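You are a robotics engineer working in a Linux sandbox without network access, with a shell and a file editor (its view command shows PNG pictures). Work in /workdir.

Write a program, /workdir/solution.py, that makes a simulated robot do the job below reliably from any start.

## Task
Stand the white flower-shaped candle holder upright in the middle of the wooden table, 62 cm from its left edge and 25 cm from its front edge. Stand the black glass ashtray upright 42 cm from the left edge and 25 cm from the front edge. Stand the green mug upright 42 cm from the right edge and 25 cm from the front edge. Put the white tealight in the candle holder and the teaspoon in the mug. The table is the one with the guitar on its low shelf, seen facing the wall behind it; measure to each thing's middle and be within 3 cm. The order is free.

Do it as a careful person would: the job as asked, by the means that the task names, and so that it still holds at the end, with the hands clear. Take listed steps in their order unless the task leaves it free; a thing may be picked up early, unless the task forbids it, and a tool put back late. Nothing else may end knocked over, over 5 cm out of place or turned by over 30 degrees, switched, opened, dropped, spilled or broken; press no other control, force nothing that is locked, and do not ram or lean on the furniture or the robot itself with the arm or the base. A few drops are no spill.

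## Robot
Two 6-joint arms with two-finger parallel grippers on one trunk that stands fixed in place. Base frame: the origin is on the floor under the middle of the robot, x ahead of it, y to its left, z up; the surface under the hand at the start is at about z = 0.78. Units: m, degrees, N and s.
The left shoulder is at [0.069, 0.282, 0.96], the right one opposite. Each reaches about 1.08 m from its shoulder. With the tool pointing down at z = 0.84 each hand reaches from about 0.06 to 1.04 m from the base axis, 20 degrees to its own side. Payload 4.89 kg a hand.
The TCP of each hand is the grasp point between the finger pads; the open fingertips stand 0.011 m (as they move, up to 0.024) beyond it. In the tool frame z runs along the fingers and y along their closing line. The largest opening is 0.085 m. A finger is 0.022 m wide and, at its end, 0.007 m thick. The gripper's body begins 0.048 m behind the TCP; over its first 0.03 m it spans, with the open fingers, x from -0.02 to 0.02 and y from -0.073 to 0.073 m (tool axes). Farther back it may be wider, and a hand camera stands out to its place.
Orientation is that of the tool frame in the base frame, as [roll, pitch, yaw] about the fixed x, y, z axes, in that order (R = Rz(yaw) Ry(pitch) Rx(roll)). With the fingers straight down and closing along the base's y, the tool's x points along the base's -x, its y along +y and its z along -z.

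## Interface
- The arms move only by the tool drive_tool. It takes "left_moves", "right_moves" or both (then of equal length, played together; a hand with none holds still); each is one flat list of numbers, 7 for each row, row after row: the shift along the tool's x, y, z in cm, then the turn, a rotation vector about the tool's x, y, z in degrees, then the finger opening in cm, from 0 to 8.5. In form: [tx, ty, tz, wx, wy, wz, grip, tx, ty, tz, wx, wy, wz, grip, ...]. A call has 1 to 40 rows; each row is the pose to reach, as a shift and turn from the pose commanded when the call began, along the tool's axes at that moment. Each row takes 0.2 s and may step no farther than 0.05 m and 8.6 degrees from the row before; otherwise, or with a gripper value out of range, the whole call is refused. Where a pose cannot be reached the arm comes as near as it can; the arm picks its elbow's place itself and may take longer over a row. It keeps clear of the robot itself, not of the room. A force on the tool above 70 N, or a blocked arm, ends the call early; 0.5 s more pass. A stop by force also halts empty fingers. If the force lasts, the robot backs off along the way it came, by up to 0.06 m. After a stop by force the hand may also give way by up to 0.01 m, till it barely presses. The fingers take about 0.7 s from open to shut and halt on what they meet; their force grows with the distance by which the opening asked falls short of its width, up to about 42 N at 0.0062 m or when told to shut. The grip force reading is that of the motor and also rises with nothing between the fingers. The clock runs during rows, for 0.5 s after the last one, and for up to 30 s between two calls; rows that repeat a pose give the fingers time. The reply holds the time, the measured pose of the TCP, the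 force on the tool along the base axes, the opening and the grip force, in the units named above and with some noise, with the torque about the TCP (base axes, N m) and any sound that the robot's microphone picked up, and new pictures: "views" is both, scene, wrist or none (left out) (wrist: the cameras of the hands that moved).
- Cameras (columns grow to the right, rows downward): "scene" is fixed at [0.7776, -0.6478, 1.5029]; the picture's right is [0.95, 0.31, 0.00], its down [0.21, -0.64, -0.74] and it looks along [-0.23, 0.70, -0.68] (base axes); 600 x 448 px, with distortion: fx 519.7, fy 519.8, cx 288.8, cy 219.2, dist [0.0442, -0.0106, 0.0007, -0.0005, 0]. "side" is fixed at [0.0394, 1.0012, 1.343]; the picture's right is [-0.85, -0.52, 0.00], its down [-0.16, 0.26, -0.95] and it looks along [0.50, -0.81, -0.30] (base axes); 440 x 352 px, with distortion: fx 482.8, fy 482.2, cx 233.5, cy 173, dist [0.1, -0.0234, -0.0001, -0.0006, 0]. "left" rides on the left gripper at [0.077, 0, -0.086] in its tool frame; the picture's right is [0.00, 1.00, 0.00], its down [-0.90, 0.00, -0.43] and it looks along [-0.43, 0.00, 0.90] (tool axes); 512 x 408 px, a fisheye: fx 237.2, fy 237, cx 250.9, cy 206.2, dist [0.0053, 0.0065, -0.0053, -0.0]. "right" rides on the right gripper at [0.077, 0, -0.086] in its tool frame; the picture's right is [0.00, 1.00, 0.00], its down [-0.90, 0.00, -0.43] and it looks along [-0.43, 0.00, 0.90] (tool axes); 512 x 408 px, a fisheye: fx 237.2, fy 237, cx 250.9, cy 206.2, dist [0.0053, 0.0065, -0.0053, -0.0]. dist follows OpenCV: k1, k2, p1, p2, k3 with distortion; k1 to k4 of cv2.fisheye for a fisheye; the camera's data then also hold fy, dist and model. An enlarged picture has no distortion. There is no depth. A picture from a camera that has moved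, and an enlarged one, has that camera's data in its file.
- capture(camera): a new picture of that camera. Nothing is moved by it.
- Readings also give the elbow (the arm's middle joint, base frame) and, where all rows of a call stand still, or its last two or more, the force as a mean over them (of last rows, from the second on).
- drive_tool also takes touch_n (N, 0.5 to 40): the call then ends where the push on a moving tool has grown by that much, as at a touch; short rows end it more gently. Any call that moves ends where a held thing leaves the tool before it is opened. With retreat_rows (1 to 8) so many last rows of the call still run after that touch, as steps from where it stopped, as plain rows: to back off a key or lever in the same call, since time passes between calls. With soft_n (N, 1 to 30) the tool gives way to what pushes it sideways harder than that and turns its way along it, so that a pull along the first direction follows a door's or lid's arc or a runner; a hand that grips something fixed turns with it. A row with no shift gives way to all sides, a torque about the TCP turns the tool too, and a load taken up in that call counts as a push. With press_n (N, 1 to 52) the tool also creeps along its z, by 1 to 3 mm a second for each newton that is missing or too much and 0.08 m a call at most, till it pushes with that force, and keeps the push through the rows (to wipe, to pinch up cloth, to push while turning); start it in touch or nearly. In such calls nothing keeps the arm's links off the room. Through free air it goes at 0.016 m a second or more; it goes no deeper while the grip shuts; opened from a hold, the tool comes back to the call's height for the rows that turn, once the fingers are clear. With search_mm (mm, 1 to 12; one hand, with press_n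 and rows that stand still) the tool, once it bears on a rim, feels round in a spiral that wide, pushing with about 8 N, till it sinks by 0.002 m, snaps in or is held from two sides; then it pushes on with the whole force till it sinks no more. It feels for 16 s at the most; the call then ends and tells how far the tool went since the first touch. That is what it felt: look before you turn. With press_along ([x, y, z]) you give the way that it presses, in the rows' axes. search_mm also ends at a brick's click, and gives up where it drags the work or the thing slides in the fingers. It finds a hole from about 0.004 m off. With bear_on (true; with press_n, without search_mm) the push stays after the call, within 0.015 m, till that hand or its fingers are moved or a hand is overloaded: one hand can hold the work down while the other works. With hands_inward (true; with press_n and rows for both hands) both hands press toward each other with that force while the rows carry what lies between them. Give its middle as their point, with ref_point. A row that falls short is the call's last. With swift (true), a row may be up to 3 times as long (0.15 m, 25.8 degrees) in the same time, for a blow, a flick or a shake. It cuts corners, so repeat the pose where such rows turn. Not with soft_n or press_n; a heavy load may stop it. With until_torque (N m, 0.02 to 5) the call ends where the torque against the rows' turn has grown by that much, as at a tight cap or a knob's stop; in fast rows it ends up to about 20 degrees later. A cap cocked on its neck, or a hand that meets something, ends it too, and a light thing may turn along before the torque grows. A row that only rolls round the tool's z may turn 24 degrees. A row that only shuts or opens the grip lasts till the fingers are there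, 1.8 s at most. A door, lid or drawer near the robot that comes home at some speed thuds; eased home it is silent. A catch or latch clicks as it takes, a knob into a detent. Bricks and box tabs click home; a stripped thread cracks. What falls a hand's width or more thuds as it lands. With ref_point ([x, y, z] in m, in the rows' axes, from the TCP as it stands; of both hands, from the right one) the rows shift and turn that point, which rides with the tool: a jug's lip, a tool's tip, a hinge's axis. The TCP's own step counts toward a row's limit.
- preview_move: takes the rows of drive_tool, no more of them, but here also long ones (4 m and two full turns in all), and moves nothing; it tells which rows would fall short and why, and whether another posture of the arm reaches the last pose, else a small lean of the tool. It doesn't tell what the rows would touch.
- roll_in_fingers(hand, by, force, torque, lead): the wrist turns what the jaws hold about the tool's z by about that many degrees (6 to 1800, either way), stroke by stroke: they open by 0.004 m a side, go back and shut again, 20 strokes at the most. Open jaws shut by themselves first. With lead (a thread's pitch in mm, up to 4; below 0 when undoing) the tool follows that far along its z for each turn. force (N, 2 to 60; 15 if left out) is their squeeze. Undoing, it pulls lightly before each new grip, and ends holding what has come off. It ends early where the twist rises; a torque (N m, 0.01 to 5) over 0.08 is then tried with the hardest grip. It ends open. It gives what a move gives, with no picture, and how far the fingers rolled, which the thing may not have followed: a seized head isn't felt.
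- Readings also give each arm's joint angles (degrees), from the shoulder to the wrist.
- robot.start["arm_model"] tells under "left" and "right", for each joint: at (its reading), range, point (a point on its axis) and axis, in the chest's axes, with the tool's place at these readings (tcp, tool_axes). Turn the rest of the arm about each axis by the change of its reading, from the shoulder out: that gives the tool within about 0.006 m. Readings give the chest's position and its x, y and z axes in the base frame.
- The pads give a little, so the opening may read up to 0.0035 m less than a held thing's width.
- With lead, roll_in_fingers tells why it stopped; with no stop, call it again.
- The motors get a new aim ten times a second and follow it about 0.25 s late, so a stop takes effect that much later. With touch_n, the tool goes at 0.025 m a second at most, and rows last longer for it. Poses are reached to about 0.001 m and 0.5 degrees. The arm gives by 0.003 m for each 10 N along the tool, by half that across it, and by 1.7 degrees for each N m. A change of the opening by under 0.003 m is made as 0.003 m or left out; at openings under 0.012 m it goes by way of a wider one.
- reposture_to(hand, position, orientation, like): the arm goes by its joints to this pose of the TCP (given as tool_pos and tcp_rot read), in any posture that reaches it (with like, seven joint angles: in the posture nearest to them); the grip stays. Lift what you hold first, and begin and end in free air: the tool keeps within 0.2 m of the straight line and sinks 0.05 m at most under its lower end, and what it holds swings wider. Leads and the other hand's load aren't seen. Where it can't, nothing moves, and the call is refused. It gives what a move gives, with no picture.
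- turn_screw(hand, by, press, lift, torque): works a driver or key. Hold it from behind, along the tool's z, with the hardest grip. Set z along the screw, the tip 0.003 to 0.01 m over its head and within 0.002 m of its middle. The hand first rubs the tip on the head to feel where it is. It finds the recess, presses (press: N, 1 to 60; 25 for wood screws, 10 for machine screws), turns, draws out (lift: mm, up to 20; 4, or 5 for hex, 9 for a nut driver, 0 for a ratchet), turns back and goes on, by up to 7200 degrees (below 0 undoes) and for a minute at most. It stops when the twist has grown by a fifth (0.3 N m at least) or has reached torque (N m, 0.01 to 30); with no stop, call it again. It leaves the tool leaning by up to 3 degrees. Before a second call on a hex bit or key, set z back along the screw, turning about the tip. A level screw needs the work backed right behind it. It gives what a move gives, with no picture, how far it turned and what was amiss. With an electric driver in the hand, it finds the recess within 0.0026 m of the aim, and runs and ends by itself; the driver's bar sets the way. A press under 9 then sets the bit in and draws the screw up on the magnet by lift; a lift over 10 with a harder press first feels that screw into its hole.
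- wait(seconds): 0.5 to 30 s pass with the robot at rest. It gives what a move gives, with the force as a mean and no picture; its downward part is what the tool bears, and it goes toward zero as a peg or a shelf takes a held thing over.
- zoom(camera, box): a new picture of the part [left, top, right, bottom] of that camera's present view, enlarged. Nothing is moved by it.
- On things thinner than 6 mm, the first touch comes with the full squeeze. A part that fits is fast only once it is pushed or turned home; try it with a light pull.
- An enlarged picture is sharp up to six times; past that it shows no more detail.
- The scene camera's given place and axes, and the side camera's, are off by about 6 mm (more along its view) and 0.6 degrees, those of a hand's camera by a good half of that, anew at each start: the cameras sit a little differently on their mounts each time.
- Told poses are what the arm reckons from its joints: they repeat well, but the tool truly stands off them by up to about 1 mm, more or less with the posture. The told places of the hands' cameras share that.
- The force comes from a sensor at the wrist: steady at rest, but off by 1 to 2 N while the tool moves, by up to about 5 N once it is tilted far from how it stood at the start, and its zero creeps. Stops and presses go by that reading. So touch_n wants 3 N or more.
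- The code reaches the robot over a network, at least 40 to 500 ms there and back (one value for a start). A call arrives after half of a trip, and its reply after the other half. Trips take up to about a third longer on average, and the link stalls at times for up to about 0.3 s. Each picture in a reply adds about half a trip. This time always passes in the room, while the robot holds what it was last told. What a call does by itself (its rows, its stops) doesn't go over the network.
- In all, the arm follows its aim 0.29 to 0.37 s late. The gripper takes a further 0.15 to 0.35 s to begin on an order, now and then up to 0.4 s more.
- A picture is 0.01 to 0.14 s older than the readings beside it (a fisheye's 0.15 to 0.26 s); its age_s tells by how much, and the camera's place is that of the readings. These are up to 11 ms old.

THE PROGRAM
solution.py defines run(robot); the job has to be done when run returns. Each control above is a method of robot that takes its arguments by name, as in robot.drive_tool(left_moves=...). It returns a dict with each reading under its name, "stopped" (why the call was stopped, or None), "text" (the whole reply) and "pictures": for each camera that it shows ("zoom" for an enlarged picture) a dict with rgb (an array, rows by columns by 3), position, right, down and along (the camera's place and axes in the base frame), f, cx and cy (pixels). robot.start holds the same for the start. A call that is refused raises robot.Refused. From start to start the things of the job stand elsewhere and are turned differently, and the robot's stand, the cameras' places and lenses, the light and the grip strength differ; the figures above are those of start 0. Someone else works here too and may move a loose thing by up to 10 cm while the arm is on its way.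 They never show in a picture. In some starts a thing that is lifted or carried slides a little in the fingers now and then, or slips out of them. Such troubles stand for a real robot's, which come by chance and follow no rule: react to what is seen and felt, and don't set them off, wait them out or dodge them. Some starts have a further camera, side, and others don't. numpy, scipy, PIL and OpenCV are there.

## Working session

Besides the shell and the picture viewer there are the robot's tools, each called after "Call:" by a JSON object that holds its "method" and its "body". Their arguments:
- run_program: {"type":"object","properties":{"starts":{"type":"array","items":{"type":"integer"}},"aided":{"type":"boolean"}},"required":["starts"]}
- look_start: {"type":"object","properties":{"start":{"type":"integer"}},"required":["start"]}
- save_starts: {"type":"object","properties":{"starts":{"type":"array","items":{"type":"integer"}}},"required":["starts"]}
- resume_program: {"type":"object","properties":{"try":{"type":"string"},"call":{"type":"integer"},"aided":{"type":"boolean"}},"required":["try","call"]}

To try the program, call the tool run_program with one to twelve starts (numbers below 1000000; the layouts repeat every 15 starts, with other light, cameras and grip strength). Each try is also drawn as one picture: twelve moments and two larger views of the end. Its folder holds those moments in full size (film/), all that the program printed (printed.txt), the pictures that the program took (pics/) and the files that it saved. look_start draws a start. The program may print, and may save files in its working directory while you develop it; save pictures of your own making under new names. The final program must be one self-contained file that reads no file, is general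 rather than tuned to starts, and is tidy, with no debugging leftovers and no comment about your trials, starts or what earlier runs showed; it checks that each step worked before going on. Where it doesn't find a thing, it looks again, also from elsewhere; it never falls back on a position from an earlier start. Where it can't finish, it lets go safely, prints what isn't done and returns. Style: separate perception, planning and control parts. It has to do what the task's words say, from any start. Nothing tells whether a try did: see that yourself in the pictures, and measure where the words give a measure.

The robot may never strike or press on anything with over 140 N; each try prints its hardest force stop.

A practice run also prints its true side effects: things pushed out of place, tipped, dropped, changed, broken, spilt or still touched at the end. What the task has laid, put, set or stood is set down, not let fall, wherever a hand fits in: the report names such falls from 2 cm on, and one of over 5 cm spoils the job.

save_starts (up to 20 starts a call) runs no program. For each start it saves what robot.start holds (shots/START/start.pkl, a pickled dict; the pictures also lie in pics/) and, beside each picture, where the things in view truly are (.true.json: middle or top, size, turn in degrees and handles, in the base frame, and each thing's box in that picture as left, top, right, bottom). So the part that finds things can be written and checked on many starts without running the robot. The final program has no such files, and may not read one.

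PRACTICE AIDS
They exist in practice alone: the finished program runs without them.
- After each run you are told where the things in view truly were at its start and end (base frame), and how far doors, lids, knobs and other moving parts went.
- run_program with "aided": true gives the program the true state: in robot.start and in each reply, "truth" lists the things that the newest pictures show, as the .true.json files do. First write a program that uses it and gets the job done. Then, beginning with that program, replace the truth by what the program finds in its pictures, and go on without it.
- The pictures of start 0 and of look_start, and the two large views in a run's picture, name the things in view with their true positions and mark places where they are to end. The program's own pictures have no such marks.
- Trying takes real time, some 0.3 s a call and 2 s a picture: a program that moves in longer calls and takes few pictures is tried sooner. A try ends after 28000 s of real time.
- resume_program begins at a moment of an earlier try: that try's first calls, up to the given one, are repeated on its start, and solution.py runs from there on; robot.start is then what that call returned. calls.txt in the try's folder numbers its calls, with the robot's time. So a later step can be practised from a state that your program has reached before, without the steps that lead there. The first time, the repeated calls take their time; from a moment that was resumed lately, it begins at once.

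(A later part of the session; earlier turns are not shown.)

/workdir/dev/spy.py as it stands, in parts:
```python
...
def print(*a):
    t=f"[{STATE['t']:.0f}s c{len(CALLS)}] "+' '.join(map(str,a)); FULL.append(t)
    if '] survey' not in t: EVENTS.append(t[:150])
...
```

Call:
{"method": "run_program", "body": {"starts": [30012,30013,30014,30015,30016,30017,30018,30019,30020,30021,30022,30023]}}

```text
start 30012: the program ran to its end; ended at 224 s after 120 calls; force stops 0; side effects: none; picture: runs/018_start30012/film.png
truly, at the start (base frame, m): tealight holder middle [0.917, 0.024, 0.805], turned 103.0 degrees; guitar table top [0.84, -0.05, 0.78], turned -90.0 degrees; glass ashtray middle [0.645, 0.369, 0.802], turned -144.0 degrees; mug middle [0.714, -0.335, 0.827], turned -90.0 degrees; unlit tealight middle [0.618, -0.013, 0.787], turned -140.0 degrees; teaspoon middle [0.753, -0.147, 0.787], turned -91.0 degrees
truly, at the end (base frame, m): tealight holder middle [0.839, -0.047, 0.805], turned 103.0 degrees; guitar table top [0.84, -0.05, 0.78], turned -90.0 degrees; glass ashtray middle [0.839, 0.152, 0.802], turned -144.0 degrees; mug middle [0.837, -0.254, 0.827], turned -93.0 degrees; unlit tealight middle [0.837, -0.045, 0.837], turned -139.0 degrees; teaspoon middle [0.838, -0.22, 0.848], turned -91.0 degrees
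truly, parts that move: capo jaw turns from 0 (shut) to 28 (open) degrees: -0 at the start, -0 to -0 on the way, -0 at the end
The table is laid.

start 30013: the program ran to its end; ended at 361 s after 163 calls; force stops 0; side effects: none; picture: runs/018_start30013/film.png
truly, at the start (base frame, m): tealight holder middle [0.603, 0.178, 0.805], turned 98.0 degrees; guitar table top [0.79, -0.05, 0.78], turned -90.0 degrees; glass ashtray middle [0.882, 0.312, 0.802], turned 18.0 degrees; mug middle [0.729, -0.171, 0.827], turned -90.0 degrees; unlit tealight middle [0.656, -0.002, 0.787], turned -131.0 degrees; teaspoon middle [0.634, -0.163, 0.787], turned -111.0 degrees
truly, at the end (base frame, m): tealight holder middle [0.788, -0.049, 0.805], turned 94.0 degrees; guitar table top [0.79, -0.05, 0.78], turned -90.0 degrees; glass ashtray middle [0.787, 0.149, 0.802], turned 18.0 degrees; mug middle [0.787, -0.256, 0.827], turned -91.0 degrees; unlit tealight middle [0.788, -0.047, 0.837], turned -131.0 degrees; teaspoon middle [0.8, -0.227, 0.848], turned -137.0 degrees
truly, parts that move: capo jaw turns from 0 (shut) to 28 (open) degrees: -0 at the start, -0 to -0 on the way, -0 at the end
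Trouble with the ashtray: it is no longer before the fingers.
Trouble with the teaspoon: it slipped out of the right hand.
The table is laid.

start 30014: the program ran to its end; ended at 254 s after 118 calls; force stops 0; side effects: none; picture: runs/018_start30014/film.png
truly, at the start (base frame, m): tealight holder middle [0.645, 0.024, 0.805], turned 89.0 degrees; guitar table top [0.79, -0.1, 0.78], turned -90.0 degrees; glass ashtray middle [0.887, 0.448, 0.802], turned -170.0 degrees; mug middle [0.595, -0.314, 0.827], turned -90.0 degrees; unlit tealight middle [0.79, 0.219, 0.787], turned -20.0 degrees; teaspoon middle [0.82, -0.018, 0.787], turned -171.0 degrees
truly, at the end (base frame, m): tealight holder middle [0.791, -0.102, 0.805], turned 89.0 degrees; guitar table top [0.79, -0.1, 0.78], turned -90.0 degrees; glass ashtray middle [0.791, 0.098, 0.802], turned -171.0 degrees; mug middle [0.787, -0.307, 0.827], turned -92.0 degrees; unlit tealight middle [0.793, -0.103, 0.837], turned -21.0 degrees; teaspoon middle [0.803, -0.293, 0.847], turned 164.0 degrees
truly, parts that move: capo jaw turns from 0 (shut) to 28 (open) degrees: -0 at the start, -0 to -0 on the way, -0 at the end
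The table is laid.

start 30015: the program ran to its end; ended at 229 s after 123 calls; force stops 0; side effects: none; picture: runs/018_start30015/film.png
truly, at the start (base frame, m): tealight holder middle [0.551, 0.185, 0.805], turned -86.0 degrees; guitar table top [0.74, -0.05, 0.78], turned -90.0 degrees; glass ashtray middle [0.831, 0.261, 0.802], turned -152.0 degrees; mug middle [0.653, -0.26, 0.827], turned -90.0 degrees; unlit tealight middle [0.735, 0.044, 0.787], turned -110.0 degrees; teaspoon middle [0.613, -0.125, 0.787], turned -7.0 degrees
truly, at the end (base frame, m): tealight holder middle [0.74, -0.05, 0.805], turned -92.0 degrees; guitar table top [0.74, -0.05, 0.78], turned -90.0 degrees; glass ashtray middle [0.741, 0.15, 0.802], turned -149.0 degrees; mug middle [0.738, -0.256, 0.827], turned -92.0 degrees; unlit tealight middle [0.741, -0.048, 0.837], turned -109.0 degrees; teaspoon middle [0.734, -0.224, 0.847], turned -74.0 degrees
truly, parts that move: capo jaw turns from 0 (shut) to 28 (open) degrees: -0 at the start, -0 to -0 on the way, -0 at the end
Trouble with the teaspoon: it is no longer before the fingers.
The table is laid.

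start 30016: the program ran to its end; ended at 258 s after 131 calls; force stops 0; side effects: none; picture: runs/018_start30016/film.png
truly, at the start (base frame, m): tealight holder middle [0.547, 0.073, 0.805], turned -135.0 degrees; guitar table top [0.74, -0.05, 0.78], turned -90.0 degrees; glass ashtray middle [0.829, 0.152, 0.802], turned -147.0 degrees; mug middle [0.656, -0.342, 0.827], turned -90.0 degrees; unlit tealight middle [0.68, -0.147, 0.787], turned 30.0 degrees; teaspoon middle [0.555, -0.144, 0.787], turned 5.0 degrees; polishing cloth middle [0.632, -0.552, 0.781], its own corners [[0.512, -0.448, 0.781], [0.525, -0.665, 0.781], [0.745, -0.652, 0.781], [0.732, -0.435, 0.782]], 100% lying open
truly, at the end (base frame, m): tealight holder middle [0.739, -0.05, 0.805], turned -168.0 degrees; guitar table top [0.74, -0.05, 0.78], turned -90.0 degrees; glass ashtray middle [0.742, 0.147, 0.802], turned -147.0 degrees; mug middle [0.739, -0.258, 0.827], turned -91.0 degrees; unlit tealight middle [0.739, -0.052, 0.837], turned 29.0 degrees; teaspoon middle [0.732, -0.226, 0.848], turned -63.0 degrees
truly, parts that move: capo jaw turns from 0 (shut) to 28 (open) degrees: -0 at the start, -0 to -0 on the way, -0 at the end
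The table is laid.

start 30017: the program ran to its end; ended at 216 s after 111 calls; force stops 0; side effects: none; picture: runs/018_start30017/film.png
truly, at the start (base frame, m): tealight holder middle [0.657, 0.014, 0.805], turned 139.0 degrees; guitar table top [0.74, -0.05, 0.78], turned -90.0 degrees; glass ashtray middle [0.705, 0.412, 0.802], turned -129.0 degrees; mug middle [0.632, -0.207, 0.827], turned -90.0 degrees; unlit tealight middle [0.621, 0.286, 0.787], turned -123.0 degrees; teaspoon middle [0.575, -0.097, 0.787], turned 160.0 degrees
truly, at the end (base frame, m): tealight holder middle [0.741, -0.05, 0.805], turned 139.0 degrees; guitar table top [0.74, -0.05, 0.78], turned -90.0 degrees; glass ashtray middle [0.739, 0.15, 0.802], turned -127.0 degrees; mug middle [0.734, -0.256, 0.827], turned -93.0 degrees; unlit tealight middle [0.742, -0.047, 0.837], turned -123.0 degrees; teaspoon middle [0.751, -0.243, 0.848], turned 164.0 degrees
truly, parts that move: capo jaw turns from 0 (shut) to 28 (open) degrees: -0 at the start, -0 to -0 on the way, -0 at the end
The table is laid.

start 30018: the program ran to its end; ended at 234 s after 115 calls; force stops 0; side effects: none; picture: runs/018_start30018/film.png
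truly, at the start (base frame, m): tealight holder middle [0.645, 0.447, 0.805], turned 11.0 degrees; guitar table top [0.79, -0.1, 0.78], turned -90.0 degrees; glass ashtray middle [0.78, 0.407, 0.802], turned -3.0 degrees; mug middle [0.657, -0.172, 0.827], turned -90.0 degrees; unlit tealight middle [0.821, 0.011, 0.787], turned 161.0 degrees; teaspoon middle [0.605, 0.089, 0.787], turned 141.0 degrees
truly, at the end (base frame, m): tealight holder middle [0.787, -0.101, 0.805], turned -33.0 degrees; guitar table top [0.79, -0.1, 0.78], turned -90.0 degrees; glass ashtray middle [0.791, 0.101, 0.802], turned -1.0 degrees; mug middle [0.783, -0.305, 0.827], turned -95.0 degrees; unlit tealight middle [0.787, -0.099, 0.837], turned 160.0 degrees; teaspoon middle [0.801, -0.291, 0.848], turned 164.0 degrees
truly, parts that move: capo jaw turns from 0 (shut) to 28 (open) degrees: -0 at the start, -0 to -0 on the way, -0 at the end
The table is laid.

start 30019: the program ran to its end; ended at 205 s after 116 calls; force stops 0; side effects: none; picture: runs/018_start30019/film.png
truly, at the start (base frame, m): tealight holder middle [0.876, 0.151, 0.805], turned -113.0 degrees; guitar table top [0.84, -0.1, 0.78], turned -90.0 degrees; glass ashtray middle [0.823, 0.333, 0.802], turned 146.0 degrees; mug middle [0.683, -0.326, 0.827], turned -90.0 degrees; unlit tealight middle [0.863, -0.009, 0.787], turned -22.0 degrees; teaspoon middle [0.71, -0.162, 0.787], turned -92.0 degrees
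truly, at the end (base frame, m): tealight holder middle [0.834, -0.106, 0.805], turned -140.0 degrees; guitar table top [0.84, -0.1, 0.78], turned -90.0 degrees; glass ashtray middle [0.837, 0.095, 0.802], turned 144.0 degrees; mug middle [0.836, -0.311, 0.827], turned -92.0 degrees; unlit tealight middle [0.836, -0.105, 0.837], turned -21.0 degrees; teaspoon middle [0.836, -0.277, 0.848], turned -91.0 degrees
truly, parts that move: capo jaw turns from 0 (shut) to 28 (open) degrees: -0 at the start, -0 to -0 on the way, -0 at the end
The table is laid.

start 30020: the program ran to its end; ended at 271 s after 134 calls; force stops 0; side effects: none; picture: runs/018_start30020/film.png
truly, at the start (base frame, m): tealight holder middle [0.827, 0.162, 0.805], turned 179.0 degrees; guitar table top [0.79, -0.1, 0.78], turned -90.0 degrees; glass ashtray middle [0.917, 0.468, 0.802], turned 10.0 degrees; mug middle [0.674, 0.191, 0.827], turned -90.0 degrees; unlit tealight middle [0.775, 0.37, 0.787], turned 5.0 degrees; teaspoon middle [0.799, -0.024, 0.787], turned 174.0 degrees
truly, at the end (base frame, m): tealight holder middle [0.792, -0.1, 0.805], turned 177.0 degrees; guitar table top [0.79, -0.1, 0.78], turned -90.0 degrees; glass ashtray middle [0.791, 0.098, 0.802], turned 9.0 degrees; mug middle [0.79, -0.306, 0.827], turned -88.0 degrees; unlit tealight middle [0.795, -0.101, 0.837], turned 3.0 degrees; teaspoon middle [0.806, -0.291, 0.848], turned 169.0 degrees
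truly, parts that move: capo jaw turns from 0 (shut) to 28 (open) degrees: -0 at the start, -0 to -0 on the way, -0 at the end
Trouble with the teaspoon: it is no longer before the fingers.
The table is laid.

start 30021: the program ran to its end; ended at 316 s after 137 calls; force stops 0; side effects: none; picture: runs/018_start30021/film.png
truly, at the start (base frame, m): tealight holder middle [0.724, 0.284, 0.805], turned -154.0 degrees; guitar table top [0.84, -0.05, 0.78], turned -90.0 degrees; glass ashtray middle [0.719, 0.49, 0.802], turned 79.0 degrees; mug middle [0.722, -0.251, 0.827], turned -90.0 degrees; unlit tealight middle [0.741, 0.082, 0.787], turned 60.0 degrees; teaspoon middle [0.618, 0.186, 0.787], turned -86.0 degrees
truly, at the end (base frame, m): tealight holder middle [0.84, -0.05, 0.805], turned -139.0 degrees; guitar table top [0.84, -0.05, 0.78], turned -90.0 degrees; glass ashtray middle [0.84, 0.147, 0.802], turned 79.0 degrees; mug middle [0.838, -0.258, 0.827], turned -91.0 degrees; unlit tealight middle [0.841, -0.049, 0.837], turned 60.0 degrees; teaspoon middle [0.831, -0.226, 0.848], turned -61.0 degrees
truly, parts that move: capo jaw turns from 0 (shut) to 28 (open) degrees: -0 at the start, -0 to -0 on the way, -0 at the end
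The table is laid.

start 30022: the program ran to its end; ended at 223 s after 119 calls; force stops 0; side effects: none; picture: runs/018_start30022/film.png
truly, at the start (base frame, m): tealight holder middle [0.814, 0.311, 0.805], turned -17.0 degrees; guitar table top [0.74, -0.1, 0.78], turned -90.0 degrees; glass ashtray middle [0.79, 0.465, 0.802], turned 115.0 degrees; mug middle [0.595, -0.23, 0.827], turned -90.0 degrees; unlit tealight middle [0.515, 0.161, 0.787], turned 71.0 degrees; teaspoon middle [0.569, 0.005, 0.787], turned -11.0 degrees
truly, at the end (base frame, m): tealight holder middle [0.735, -0.101, 0.805], turned -50.0 degrees; guitar table top [0.74, -0.1, 0.78], turned -90.0 degrees; glass ashtray middle [0.737, 0.101, 0.802], turned 112.0 degrees; mug middle [0.736, -0.304, 0.827], turned -93.0 degrees; unlit tealight middle [0.737, -0.1, 0.837], turned 71.0 degrees; teaspoon middle [0.729, -0.272, 0.848], turned -62.0 degrees
truly, parts that move: capo jaw turns from 0 (shut) to 28 (open) degrees: -0 at the start, -0 to -0 on the way, -0 at the end
The table is laid.

start 30023: the program ran to its end; ended at 376 s after 161 calls; force stops 0; side effects: none; picture: runs/018_start30023/film.png
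truly, at the start (base frame, m): tealight holder middle [0.691, 0.323, 0.805], turned -125.0 degrees; guitar table top [0.84, 0.0, 0.78], turned -90.0 degrees; glass ashtray middle [0.896, 0.378, 0.802], turned -21.0 degrees; mug middle [0.734, -0.188, 0.827], turned -90.0 degrees; unlit tealight middle [0.792, 0.385, 0.787], turned -16.0 degrees; teaspoon middle [0.604, 0.186, 0.787], turned -91.0 degrees
truly, at the end (base frame, m): tealight holder middle [0.838, 0.004, 0.805], turned -141.0 degrees; guitar table top [0.84, 0.0, 0.78], turned -90.0 degrees; glass ashtray middle [0.838, 0.202, 0.802], turned -21.0 degrees; mug middle [0.833, -0.205, 0.827], turned -94.0 degrees; unlit tealight middle [0.839, 0.007, 0.837], turned -19.0 degrees; teaspoon middle [0.825, -0.173, 0.848], turned -62.0 degrees
truly, parts that move: capo jaw turns from 0 (shut) to 28 (open) degrees: -0 at the start, -0 to -0 on the way, -0 at the end
Trouble with the tealight: the fingers shut to 0 mm, which is no hold on it.
The table is laid.
```

Call:
{"method": "run_program", "body": {"starts": [30024,30025,30026,412357,523468,634579,745681,856792,967803,178914,289025,390136]}}

```text
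start 30024: the program ran to its end; ended at 251 s after 127 calls; force stops 0; side effects: none; picture: runs/019_start30024/film.png
truly, at the start (base frame, m): tealight holder middle [0.739, 0.23, 0.805], turned 180.0 degrees; guitar table top [0.79, 0.0, 0.78], turned -90.0 degrees; glass ashtray middle [0.768, 0.452, 0.802], turned 146.0 degrees; mug middle [0.611, -0.047, 0.827], turned -90.0 degrees; unlit tealight middle [0.708, -0.021, 0.787], turned 178.0 degrees; teaspoon middle [0.775, -0.082, 0.787], turned -172.0 degrees
truly, at the end (base frame, m): tealight holder middle [0.789, -0.001, 0.805], turned -165.0 degrees; guitar table top [0.79, 0.0, 0.78], turned -90.0 degrees; glass ashtray middle [0.791, 0.199, 0.802], turned 144.0 degrees; mug middle [0.784, -0.205, 0.827], turned -93.0 degrees; unlit tealight middle [0.788, -0.001, 0.837], turned 179.0 degrees; teaspoon middle [0.802, -0.191, 0.848], turned 164.0 degrees
truly, parts that move: capo jaw turns from 0 (shut) to 28 (open) degrees: -0 at the start, -0 to -0 on the way, -0 at the end
Trouble with the teaspoon: it is no longer before the fingers.
The table is laid.

start 30025: the program ran to its end; ended at 283 s after 137 calls; force stops 0; side effects: none; picture: runs/019_start30025/film.png
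truly, at the start (base frame, m): tealight holder middle [0.796, 0.226, 0.805], turned -158.0 degrees; guitar table top [0.84, -0.05, 0.78], turned -90.0 degrees; glass ashtray middle [0.666, 0.428, 0.802], turned -82.0 degrees; mug middle [0.676, -0.028, 0.827], turned -90.0 degrees; unlit tealight middle [0.62, 0.255, 0.787], turned -102.0 degrees; teaspoon middle [0.791, -0.139, 0.787], turned 173.0 degrees
truly, at the end (base frame, m): tealight holder middle [0.838, -0.05, 0.805], turned -158.0 degrees; guitar table top [0.84, -0.05, 0.78], turned -90.0 degrees; glass ashtray middle [0.838, 0.153, 0.802], turned -81.0 degrees; mug middle [0.835, -0.253, 0.827], turned -93.0 degrees; unlit tealight middle [0.839, -0.046, 0.837], turned -103.0 degrees; teaspoon middle [0.843, -0.222, 0.848], turned -120.0 degrees
truly, parts that move: capo jaw turns from 0 (shut) to 28 (open) degrees: -0 at the start, -0 to -0 on the way, -0 at the end
The table is laid.

start 30026: the program ran to its end; ended at 276 s after 130 calls; force stops 0; side effects: none; picture: runs/019_start30026/film.png
truly, at the start (base frame, m): tealight holder middle [0.724, 0.085, 0.805], turned -15.0 degrees; guitar table top [0.74, -0.1, 0.78], turned -90.0 degrees; glass ashtray middle [0.683, 0.357, 0.802], turned -124.0 degrees; mug middle [0.54, -0.188, 0.827], turned -90.0 degrees; unlit tealight middle [0.701, -0.199, 0.787], turned -176.0 degrees; teaspoon middle [0.565, -0.028, 0.787], turned -5.0 degrees
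truly, at the end (base frame, m): tealight holder middle [0.739, -0.097, 0.805], turned -16.0 degrees; guitar table top [0.74, -0.1, 0.78], turned -90.0 degrees; glass ashtray middle [0.74, 0.101, 0.802], turned -125.0 degrees; mug middle [0.737, -0.304, 0.827], turned -93.0 degrees; unlit tealight middle [0.739, -0.099, 0.837], turned -176.0 degrees; teaspoon middle [0.729, -0.271, 0.848], turned -61.0 degrees
truly, parts that move: capo jaw turns from 0 (shut) to 28 (open) degrees: -0 at the start, -0 to -0 on the way, -0 at the end
The table is laid.

start 412357: the program ran to its end; ended at 266 s after 131 calls; force stops 0; side effects: none; picture: runs/019_start412357/film.png
truly, at the start (base frame, m): tealight holder middle [0.814, 0.311, 0.805], turned -17.0 degrees; guitar table top [0.74, -0.1, 0.78], turned -90.0 degrees; glass ashtray middle [0.79, 0.465, 0.802], turned 115.0 degrees; mug middle [0.595, -0.23, 0.827], turned -90.0 degrees; unlit tealight middle [0.515, 0.161, 0.787], turned 71.0 degrees; teaspoon middle [0.569, 0.005, 0.787], turned -11.0 degrees
truly, at the end (base frame, m): tealight holder middle [0.738, -0.103, 0.805], turned -94.0 degrees; guitar table top [0.74, -0.1, 0.78], turned -90.0 degrees; glass ashtray middle [0.739, 0.099, 0.802], turned 108.0 degrees; mug middle [0.738, -0.306, 0.827], turned -91.0 degrees; unlit tealight middle [0.738, -0.101, 0.837], turned 82.0 degrees; teaspoon middle [0.731, -0.273, 0.848], turned -63.0 degrees
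truly, parts that move: capo jaw turns from 0 (shut) to 28 (open) degrees: -0 at the start, -0 to -0 on the way, -0 at the end
Trouble with the candle holder: the left arm did not get to its pose (it fell short).
The table is laid.

start 523468: the program ran to its end; ended at 318 s after 172 calls; force stops 0; side effects: none; picture: runs/019_start523468/film.png
truly, at the start (base frame, m): tealight holder middle [0.603, 0.178, 0.805], turned 98.0 degrees; guitar table top [0.79, -0.05, 0.78], turned -90.0 degrees; glass ashtray middle [0.882, 0.312, 0.802], turned 18.0 degrees; mug middle [0.729, -0.171, 0.827], turned -90.0 degrees; unlit tealight middle [0.656, -0.002, 0.787], turned -131.0 degrees; teaspoon middle [0.634, -0.163, 0.787], turned -111.0 degrees
truly, at the end (base frame, m): tealight holder middle [0.789, -0.05, 0.805], turned 93.0 degrees; guitar table top [0.79, -0.05, 0.78], turned -90.0 degrees; glass ashtray middle [0.788, 0.15, 0.802], turned 14.0 degrees; mug middle [0.787, -0.256, 0.827], turned -90.0 degrees; unlit tealight middle [0.788, -0.048, 0.837], turned -131.0 degrees; teaspoon middle [0.798, -0.227, 0.848], turned -132.0 degrees
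truly, parts that move: capo jaw turns from 0 (shut) to 28 (open) degrees: -0 at the start, -0 to -0 on the way, -0 at the end
Trouble with the teaspoon: it slipped out of the right hand.
Trouble with the teaspoon: it slipped out of the right hand.
The table is laid.

start 634579: the program ran to its end; ended at 211 s after 117 calls; force stops 0; side effects: none; picture: runs/019_start634579/film.png
truly, at the start (base frame, m): tealight holder middle [0.876, 0.151, 0.805], turned -113.0 degrees; guitar table top [0.84, -0.1, 0.78], turned -90.0 degrees; glass ashtray middle [0.823, 0.333, 0.802], turned 146.0 degrees; mug middle [0.683, -0.326, 0.827], turned -90.0 degrees; unlit tealight middle [0.863, -0.009, 0.787], turned -22.0 degrees; teaspoon middle [0.71, -0.162, 0.787], turned -92.0 degrees
truly, at the end (base frame, m): tealight holder middle [0.837, -0.103, 0.805], turned -142.0 degrees; guitar table top [0.84, -0.1, 0.78], turned -90.0 degrees; glass ashtray middle [0.838, 0.097, 0.802], turned 145.0 degrees; mug middle [0.837, -0.309, 0.827], turned -91.0 degrees; unlit tealight middle [0.838, -0.101, 0.837], turned -21.0 degrees; teaspoon middle [0.837, -0.275, 0.848], turned -91.0 degrees
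truly, parts that move: capo jaw turns from 0 (shut) to 28 (open) degrees: -0 at the start, -0 to -0 on the way, -0 at the end
The table is laid.

start 745681: the program ran to its end; ended at 284 s after 143 calls; force stops 0; side effects: none; picture: runs/019_start745681/film.png
truly, at the start (base frame, m): tealight holder middle [0.547, 0.073, 0.805], turned -135.0 degrees; guitar table top [0.74, -0.05, 0.78], turned -90.0 degrees; glass ashtray middle [0.829, 0.152, 0.802], turned -147.0 degrees; mug middle [0.656, -0.342, 0.827], turned -90.0 degrees; unlit tealight middle [0.68, -0.147, 0.787], turned 30.0 degrees; teaspoon middle [0.555, -0.144, 0.787], turned 5.0 degrees; polishing cloth middle [0.632, -0.552, 0.781], its own corners [[0.512, -0.448, 0.781], [0.525, -0.665, 0.781], [0.745, -0.652, 0.781], [0.732, -0.435, 0.782]], 100% lying open
truly, at the end (base frame, m): tealight holder middle [0.737, -0.048, 0.805], turned -138.0 degrees; guitar table top [0.74, -0.05, 0.78], turned -90.0 degrees; glass ashtray middle [0.74, 0.151, 0.802], turned -146.0 degrees; mug middle [0.737, -0.255, 0.827], turned -92.0 degrees; unlit tealight middle [0.737, -0.05, 0.837], turned 30.0 degrees; teaspoon middle [0.729, -0.219, 0.85], turned -62.0 degrees
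truly, parts that move: capo jaw turns from 0 (shut) to 28 (open) degrees: -0 at the start, -0 to -0 on the way, -0 at the end
Trouble with the candle holder: it is no longer before the fingers.
The table is laid.

start 856792: the program ran to its end; ended at 232 s after 116 calls; force stops 0; side effects: none; picture: runs/019_start856792/film.png
truly, at the start (base frame, m): tealight holder middle [0.814, 0.311, 0.805], turned -17.0 degrees; guitar table top [0.74, -0.1, 0.78], turned -90.0 degrees; glass ashtray middle [0.79, 0.465, 0.802], turned 115.0 degrees; mug middle [0.595, -0.23, 0.827], turned -90.0 degrees; unlit tealight middle [0.515, 0.161, 0.787], turned 71.0 degrees; teaspoon middle [0.569, 0.005, 0.787], turned -11.0 degrees; capo middle [0.916, -0.182, 0.785], turned -70.0 degrees; guitar slide middle [0.9, -0.43, 0.81], turned -90.0 degrees; capo jaw middle [0.925, -0.2, 0.785], turned to -0.0 degrees (shut 0.0, open 28.0)
truly, at the end (base frame, m): tealight holder middle [0.738, -0.101, 0.805], turned -49.0 degrees; glass ashtray middle [0.738, 0.101, 0.802], turned 114.0 degrees; mug middle [0.737, -0.304, 0.827], turned -93.0 degrees; unlit tealight middle [0.74, -0.1, 0.837], turned 71.0 degrees; teaspoon middle [0.731, -0.271, 0.848], turned -62.0 degrees
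truly, parts that move: capo jaw turns from 0 (shut) to 28 (open) degrees: -0 at the start, -0 to -0 on the way, -0 at the end
The table is laid.

start 967803: the program ran to its end; ended at 282 s after 139 calls; force stops 0; side effects: none; picture: runs/019_start967803/film.png
truly, at the start (base frame, m): tealight holder middle [0.645, 0.447, 0.805], turned 11.0 degrees; guitar table top [0.79, -0.1, 0.78], turned -90.0 degrees; glass ashtray middle [0.78, 0.407, 0.802], turned -3.0 degrees; mug middle [0.657, -0.172, 0.827], turned -90.0 degrees; unlit tealight middle [0.821, 0.011, 0.787], turned 161.0 degrees; teaspoon middle [0.605, 0.089, 0.787], turned 141.0 degrees
truly, at the end (base frame, m): tealight holder middle [0.788, -0.102, 0.805], turned -12.0 degrees; guitar table top [0.79, -0.1, 0.78], turned -90.0 degrees; glass ashtray middle [0.79, 0.101, 0.802], turned -2.0 degrees; mug middle [0.785, -0.304, 0.827], turned -97.0 degrees; unlit tealight middle [0.788, -0.1, 0.837], turned 161.0 degrees; teaspoon middle [0.803, -0.29, 0.848], turned 163.0 degrees
truly, parts that move: capo jaw turns from 0 (shut) to 28 (open) degrees: -0 at the start, -0 to -0 on the way, -0 at the end
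Trouble with the candle holder: it slipped out of the left hand.
The table is laid.

start 178914: the program ran to its end; ended at 299 s after 135 calls; force stops 0; side effects: none; picture: runs/019_start178914/film.png
truly, at the start (base frame, m): tealight holder middle [0.739, 0.23, 0.805], turned 180.0 degrees; guitar table top [0.79, 0.0, 0.78], turned -90.0 degrees; glass ashtray middle [0.768, 0.452, 0.802], turned 146.0 degrees; mug middle [0.611, -0.047, 0.827], turned -90.0 degrees; unlit tealight middle [0.708, -0.021, 0.787], turned 178.0 degrees; teaspoon middle [0.775, -0.082, 0.787], turned -172.0 degrees; polishing cloth middle [0.682, -0.502, 0.781], its own corners [[0.562, -0.398, 0.781], [0.575, -0.615, 0.781], [0.795, -0.602, 0.781], [0.782, -0.385, 0.782]], 100% lying open
truly, at the end (base frame, m): tealight holder middle [0.789, 0.006, 0.805], turned -165.0 degrees; guitar table top [0.79, 0.0, 0.78], turned -90.0 degrees; glass ashtray middle [0.791, 0.204, 0.802], turned 145.0 degrees; mug middle [0.787, -0.199, 0.827], turned -92.0 degrees; unlit tealight middle [0.788, 0.006, 0.837], turned 178.0 degrees; teaspoon middle [0.803, -0.185, 0.848], turned 165.0 degrees
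truly, parts that move: capo jaw turns from 0 (shut) to 28 (open) degrees: -0 at the start, -0 to -0 on the way, -0 at the end
The table is laid.

start 289025: the program ran to its end; ended at 274 s after 120 calls; force stops 0; side effects: none; picture: runs/019_start289025/film.png
truly, at the start (base frame, m): tealight holder middle [0.827, 0.162, 0.805], turned 179.0 degrees; guitar table top [0.79, -0.1, 0.78], turned -90.0 degrees; glass ashtray middle [0.917, 0.468, 0.802], turned 10.0 degrees; mug middle [0.674, 0.191, 0.827], turned -90.0 degrees; unlit tealight middle [0.775, 0.37, 0.787], turned 5.0 degrees; teaspoon middle [0.799, -0.024, 0.787], turned 174.0 degrees
truly, at the end (base frame, m): tealight holder middle [0.787, -0.099, 0.805], turned 179.0 degrees; guitar table top [0.79, -0.1, 0.78], turned -90.0 degrees; glass ashtray middle [0.787, 0.1, 0.802], turned 8.0 degrees; mug middle [0.78, -0.308, 0.827], turned -91.0 degrees; unlit tealight middle [0.789, -0.097, 0.837], turned 5.0 degrees; teaspoon middle [0.797, -0.295, 0.849], turned 162.0 degrees
truly, parts that move: capo jaw turns from 0 (shut) to 28 (open) degrees: -0 at the start, -0 to -0 on the way, -0 at the end
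The table is laid.

start 390136: the program ran to its end; ended at 255 s after 130 calls; force stops 0; side effects: none; picture: runs/019_start390136/film.png
truly, at the start (base frame, m): tealight holder middle [0.547, 0.073, 0.805], turned -135.0 degrees; guitar table top [0.74, -0.05, 0.78], turned -90.0 degrees; glass ashtray middle [0.829, 0.152, 0.802], turned -147.0 degrees; mug middle [0.656, -0.342, 0.827], turned -90.0 degrees; unlit tealight middle [0.68, -0.147, 0.787], turned 30.0 degrees; teaspoon middle [0.555, -0.144, 0.787], turned 5.0 degrees
truly, at the end (base frame, m): tealight holder middle [0.737, -0.048, 0.805], turned -136.0 degrees; guitar table top [0.74, -0.05, 0.78], turned -90.0 degrees; glass ashtray middle [0.738, 0.148, 0.802], turned -148.0 degrees; mug middle [0.734, -0.257, 0.827], turned -93.0 degrees; unlit tealight middle [0.737, -0.05, 0.837], turned 30.0 degrees; teaspoon middle [0.728, -0.224, 0.848], turned -63.0 degrees
truly, parts that move: capo jaw turns from 0 (shut) to 28 (open) degrees: -0 at the start, -0 to -0 on the way, -0 at the end
The table is laid.
```

```bash
cd /workdir && sed -n 1,200p runs/019_start412357/calls.txt | awk '{printf "%s:%s:%s  ", $1,$2,substr($4,1,3)} END{print ""}'; ls runs/019_start412357/pics | head -80 | tr '\n' ' '; ls runs/019_start412357/film
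```

```text
1:1.6:dri  2:3.7:dri  3:3.8:cap  4:3.9:cap  5:4.8:zoo  6:16.8:dri  7:19.3:dri  8:19.4:cap  9:20.6:dri  10:20.7:cap  11:23.8:dri  12:25.3:dri  13:26.9:dri  14:30.6:dri  15:31.8:dri  16:34.9:dri  17:36.4:dri  18:38.4:dri  19:41.4:dri  20:43.7:dri  21:43.8:cap  22:43.9:cap  23:44.7:zoo  24:53.5:dri  25:60.0:dri  26:60.1:cap  27:62.0:dri  28:62.1:cap  29:64.9:dri  30:66.7:dri  31:67.8:dri  32:69.0:dri  33:70.3:dri  34:71.9:dri  35:78.9:dri  36:79.0:cap  37:83.6:dri  38:83.7:cap  39:86.7:dri  40:89.2:dri  41:91.7:dri  42:93.1:dri  43:95.0:dri  44:100.8:dri  45:103.4:dri  46:103.4:cap  47:103.5:cap  48:104.4:zoo  49:104.6:zoo  50:104.8:zoo  51:109.6:dri  52:115.5:dri  53:115.6:cap  54:117.5:dri  55:117.5:cap  56:121.2:dri  57:122.1:dri  58:124.7:dri  59:131.1:dri  60:133.0:dri  61:133.1:cap  62:133.2:cap  63:134.1:zoo  64:134.3:zoo  65:134.5:zoo  66:139.3:dri  67:144.4:dri  68:144.5:cap  69:146.4:dri  70:146.4:cap  71:150.2:dri  72:152.3:dri  73:153.9:dri  74:162.0:dri  75:163.2:dri  76:166.4:dri  77:167.6:dri  78:170.1:dri  79:177.5:dri  80:179.5:dri  81:179.5:cap  82:179.7:cap  83:180.5:zoo  84:180.6:zoo  85:180.8:zoo  86:183.8:dri  87:187.4:dri  88:187.4:cap  89:189.1:dri  90:189.2:cap  91:192.0:dri  92:193.5:dri  93:195.1:dri  94:202.2:dri  95:203.4:dri  96:206.6:dri  97:207.9:dri  98:209.9:dri  99:213.1:dri  100:215.0:dri  101:215.1:cap  102:215.2:cap  103:216.1:zoo  104:216.2:zoo  105:216.4:zoo  106:219.8:dri  107:224.3:dri  108:224.4:cap  109:226.4:dri  110:226.5:cap  111:229.1:dri  112:231.5:dri  113:232.8:dri  114:234.0:dri  115:236.2:dri  116:237.8:dri  117:243.9:dri  118:244.0:cap  119:246.1:dri  120:249.4:dri  121:251.0:dri  122:252.9:dri  123:257.7:dri  124:260.2:dri  125:260.3:cap  126:260.4:cap  127:261.2:zoo  128:261.4:zoo  129:261.6:zoo  130:263.6:dri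  131:266.2:dri  
000_left.json 000_left.png 000_right.json 000_right.png 000_scene.json 000_scene.png 000_side.json 000_side.png 003_left.json 003_left.png 004_right.json 004_right.png 005_zoom.json 005_zoom.png 009_right.json 009_right.png 011_right.json 011_right.png 026_left.json 026_left.png 027_right.json 027_right.png 028_zoom.json 028_zoom.png 033_right.json 033_right.png 035_right.json 035_right.png 046_right.json 046_right.png 048_right.json 048_right.png 059_left.json 059_left.png 060_right.json 060_right.png 061_zoom.json 061_zoom.png 062_zoom.json 062_zoom.png 063_zoom.json 063_zoom.png 068_left.json 068_left.png 070_left.json 070_left.png 078_left.json 078_left.png 079_right.json 079_right.png 080_zoom.json 080_zoom.png 081_zoom.json 081_zoom.png 082_zoom.json 082_zoom.png 086_left.json 086_left.png 088_left.json 088_left.png 102_left.json 102_left.png 103_right.json 103_right.png 104_zoom.json 104_zoom.png 105_zoom.json 105_zoom.png 106_zoom.json 106_zoom.png 110_left.json 110_left.png 112_left.json 112_left.png 125_left.json 125_left.png 126_right.json 126_right.png 127_zoom.json 127_zoom.png 00_0s.png
01_31s.png
02_44s.png
03_67s.png
04_87s.png
05_101s.png
06_122s.png
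07_139s.png
08_178s.png
09_213s.png
10_236s.png
11_266s.png
```

View /workdir/runs/019_start412357/film.png

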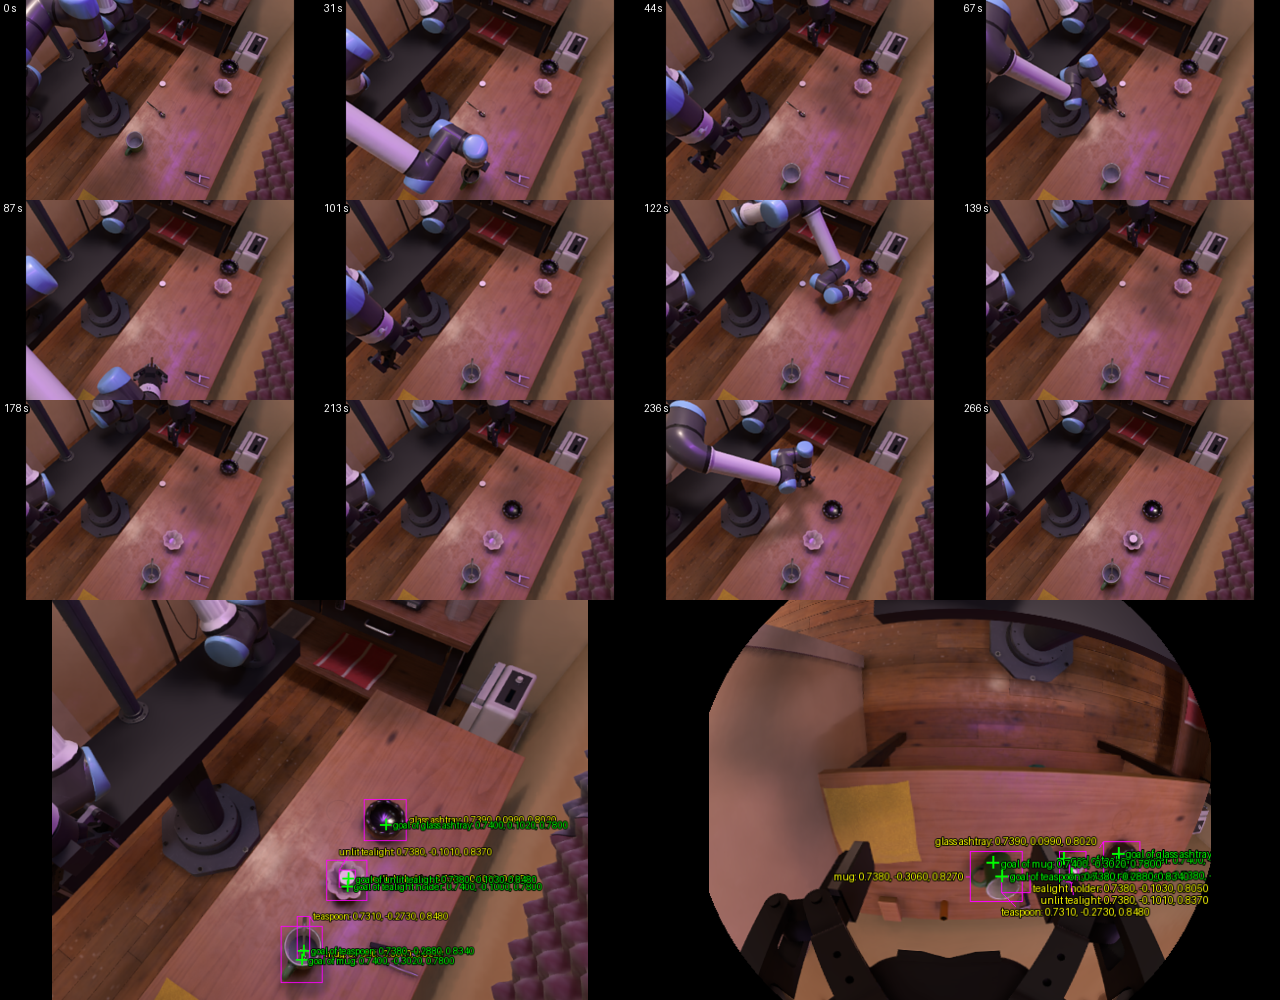

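```bash
cd /workdir && cat > solution.py <<'E'
def run(robot):
    print(robot.start["text"])
    print({k: v for k, v in robot.start.items() if k.startswith("left")})
    print(robot.start.get("truth"))
E
cat runs/019_start412357/pics/070_left.json; echo; cat runs/019_start412357/pics/068_left.json
```

```text
{"position": [0.7774, 0.2218, 0.9582], "right": [0.925, -0.3799, 0.0007], "down": [-0.3239, -0.7898, -0.5209], "along": [0.1985, 0.4816, -0.8536], "f": 237.2, "cx": 250.9, "cy": 206.2, "fy": 237.0, "dist": [0.0053, 0.0065, -0.0053, -0.0], "model": "fisheye", "age_s": 0.246}
{"position": [0.7781, 0.2206, 1.032], "right": [0.9249, -0.3803, 0.001], "down": [-0.3241, -0.7895, -0.5211], "along": [0.199, 0.4816, -0.8534], "f": 237.2, "cx": 250.9, "cy": 206.2, "fy": 237.0, "dist": [0.0053, 0.0065, -0.0053, -0.0], "model": "fisheye", "age_s": 0.217}
```

Call:
{"method": "resume_program", "body": {"try": "019_start412357", "call": 56, "aided": true}}

```text
start 412357: the program ran to its end; ended at 121 s after 0 calls; force stops 0; side effects: none; picture: runs/020_start412357/film.png
truly, at the start (base frame, m): tealight holder middle [0.814, 0.311, 0.805], turned -17.0 degrees; guitar table top [0.74, -0.1, 0.78], turned -90.0 degrees; glass ashtray middle [0.79, 0.465, 0.802], turned 115.0 degrees; mug middle [0.595, -0.23, 0.827], turned -90.0 degrees; unlit tealight middle [0.515, 0.161, 0.787], turned 71.0 degrees; teaspoon middle [0.569, 0.005, 0.787], turned -11.0 degrees
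truly, at the end (base frame, m): tealight holder middle [0.814, 0.311, 0.805], turned -17.0 degrees; guitar table top [0.74, -0.1, 0.78], turned -90.0 degrees; glass ashtray middle [0.79, 0.465, 0.802], turned 115.0 degrees; mug middle [0.738, -0.306, 0.827], turned -91.0 degrees; unlit tealight middle [0.515, 0.161, 0.787], turned 71.0 degrees; teaspoon middle [0.731, -0.273, 0.848], turned -63.0 degrees
truly, parts that move: capo jaw turns from 0 (shut) to 28 (open) degrees: -0 at the start, -0 to -0 on the way, -0 at the end
time: 121.2
left_tool_pos: [0.8084, 0.2987, 0.8141]
left_tcp_rot: [-179.3, -57.1, 66.6]
left_wrist_force: [1.9, 1.8, 2.5]
left_ft_torque: [-0.46, 0.22, 0.1]
left_finger_gap: 0.0853
left_finger_force: 0.0
left_joint angles: [14.3, 55.6, 0.0, 79.3, 147.4, 146.2, -105.4]
left_elbow: [0.398, 0.3271, 1.2]
left hand out of reach, approached as far as the arm can: row 14 (row 14: the arm would meet the robot's body; short by 0.007 m and 0.0 degrees)
right_tool_pos: [0.4199, -0.3987, 1.1593]
right_tcp_rot: [179.7, 0.1, 179.8]
right_wrist_force: [0.1, 0.6, 0.1]
right_ft_torque: [-0.07, 0.02, -0.01]
right_finger_gap: 0.0853
right_finger_force: 0.0
right_joint angles: [-18.6, -21.4, 0.0, 104.7, 83.3, 89.7, -18.5]
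right_elbow: [-0.0852, -0.3638, 1.356]
left joints allow a turn about the tool's z of: [0.0, -140.0]
chest position: [-0.0, -0.0001, 0.96]
chest axes: [[1.0, 0.0, 0.0], [0.0, 1.0, 0.0], [0.0, 0.0, 1.0]]
{'left_tool_pos': [0.8084, 0.2987, 0.8141], 'left_tcp_rot': [-179.3, -57.1, 66.6], 'left_wrist_force': [1.9, 1.8, 2.5], 'left_ft_torque': [-0.46, 0.22, 0.1], 'left_finger_gap': 0.0853, 'left_finger_force': 0.0, 'left_joint angles': [14.3, 55.6, 0.0, 79.3, 147.4, 146.2, -105.4], 'left_elbow': [0.398, 0.3271, 1.2], 'left hand out of reach, approached as far as the arm can': "row 14 (row 14: the arm would meet the robot's body; short by 0.007 m and 0.0 degrees)", "left joints allow a turn about the tool's z of": [0.0, -140.0]}
[{'name': 'tealight holder', 'centre': [0.814, 0.311, 0.805], 'size': [0.086, 0.082, 0.05], 'yaw': -17.0, 'tilt': 0, 'foot_top_z': [0.78, 0.83]}, {'name': 'guitar table', 'top': [0.74, -0.1, 0.78], 'size': [1.21, 0.46], 'yaw': -90.0}, {'name': 'glass ashtray', 'centre': [0.79, 0.465, 0.802], 'size': [0.101, 0.096, 0.045], 'yaw': 115.0, 'tilt': 0, 'foot_top_z': [0.78, 0.825]}, {'name': 'mug', 'centre': [0.738, -0.306, 0.827], 'size': [0.116, 0.078, 0.095], 'yaw': -91.0, 'tilt': 0, 'foot_top_z': [0.78, 0.875], 'handles': [[0.737, -0.359, 0.835]]}, {'name': 'unlit tealight', 'centre': [0.515, 0.161, 0.787], 'size': [0.038, 0.037, 0.015], 'yaw': 71.0, 'tilt': 0, 'foot_top_z': [0.78, 0.795]}, {'name': 'teaspoon', 'centre': [0.731, -0.273, 0.848], 'size': [0.14, 0.029, 0.014], 'yaw': -63.0, 'tilt': 63, 'foot_top_z': [0.782, 0.914], 'handles': [[0.726, -0.265, 0.865]]}]
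```

```bash
cd /workdir && cp dev/solution_v2.py solution.py && md5sum solution.py
```

```text
a477f56231ca5325a3b4a3ed03a1a923  solution.py
```

```bash
cd /workdir && md5sum solution.py dev/solution_v2.py && wc -l solution.py && python3 -c "import ast;ast.parse(open('solution.py').read());print('parses')" && grep -nE "open\(|pickle|truth|imwrite|\.save\(|np\.load|start [0-9]|trial|TODO|debug" solution.py; grep -n "^import\|^from" solution.py; grep -n "print(" solution.py; ls
```

```text
a477f56231ca5325a3b4a3ed03a1a923  solution.py
a477f56231ca5325a3b4a3ed03a1a923  dev/solution_v2.py
1583 solution.py
parses
422:def best_of(trials, matches):
423:    """The best trial, blended with those that match nearly as well."""
425:    return weights @ trials / weights.sum()
436:        trials = best + millimetres * moves
437:        matches = outline.match(view, pose(outline.pairs(max(finest, 0.001 * millimetres)), trials))
438:        best = trials[matches.argmax()] if millimetres > 1 else best_of(trials, matches)
465:        trials = best + lattice(around(count, step), around(count, step), around(count, 50 * step))
466:        pairs = stood(outline.pairs(max(step, 0.004)), trials)
468:        best = trials[matches.argmax()] if step > 0.005 else best_of(trials, matches)
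505:        trials = [*spot, 0.0] + lattice(around(2, 0.004), around(2, 0.004), np.arange(0, 360, 4.0))
506:        trials[:, :2] -= outline.BOWL_MIDDLE * unit(trials[:, 2])
509:        trials = [*spot, 0.0] + lattice(around(4, 0.005), around(4, 0.005), headings)
510:    start = trials[outline.match(view, stood(outline.pairs(0.005), trials)).argmax()]
556:    trials = holder.place + lattice(around(4, 0.004), around(4, 0.004), [0.0])
557:    place, match = fit_outline(view, top, trials[top.match(view, stood(top.pairs(0.004), trials)).argmax()])
682:        trials = outline_place(outlines[0], thing) + lattice(around(4, 0.002), around(4, 0.002), [0.0])
683:        return any(outline.match(view, stood(outline.pairs(0.0025), trials)).max() > CLOSE_MATCH[name]
12:from copy import copy
13:from dataclasses import dataclass, field, replace
14:from itertools import product
16:import cv2
17:import numpy as np
18:from scipy import ndimage
19:from scipy.spatial.transform import Rotation
1460:            print(f"Not done: the {name} " + ("is not in its place." if is_seen else "was not found."))
1462:            print("The table is laid.")
1469:            print(f"Trouble: {setback}.")
1502:            print(f"Trouble with the {move.thing.name}: {setback}.")
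__pycache__
dev
mont.py
old
pics
runs
shots
showlog.py
solution.py
src
src_run014
start0
summ.py
v
```

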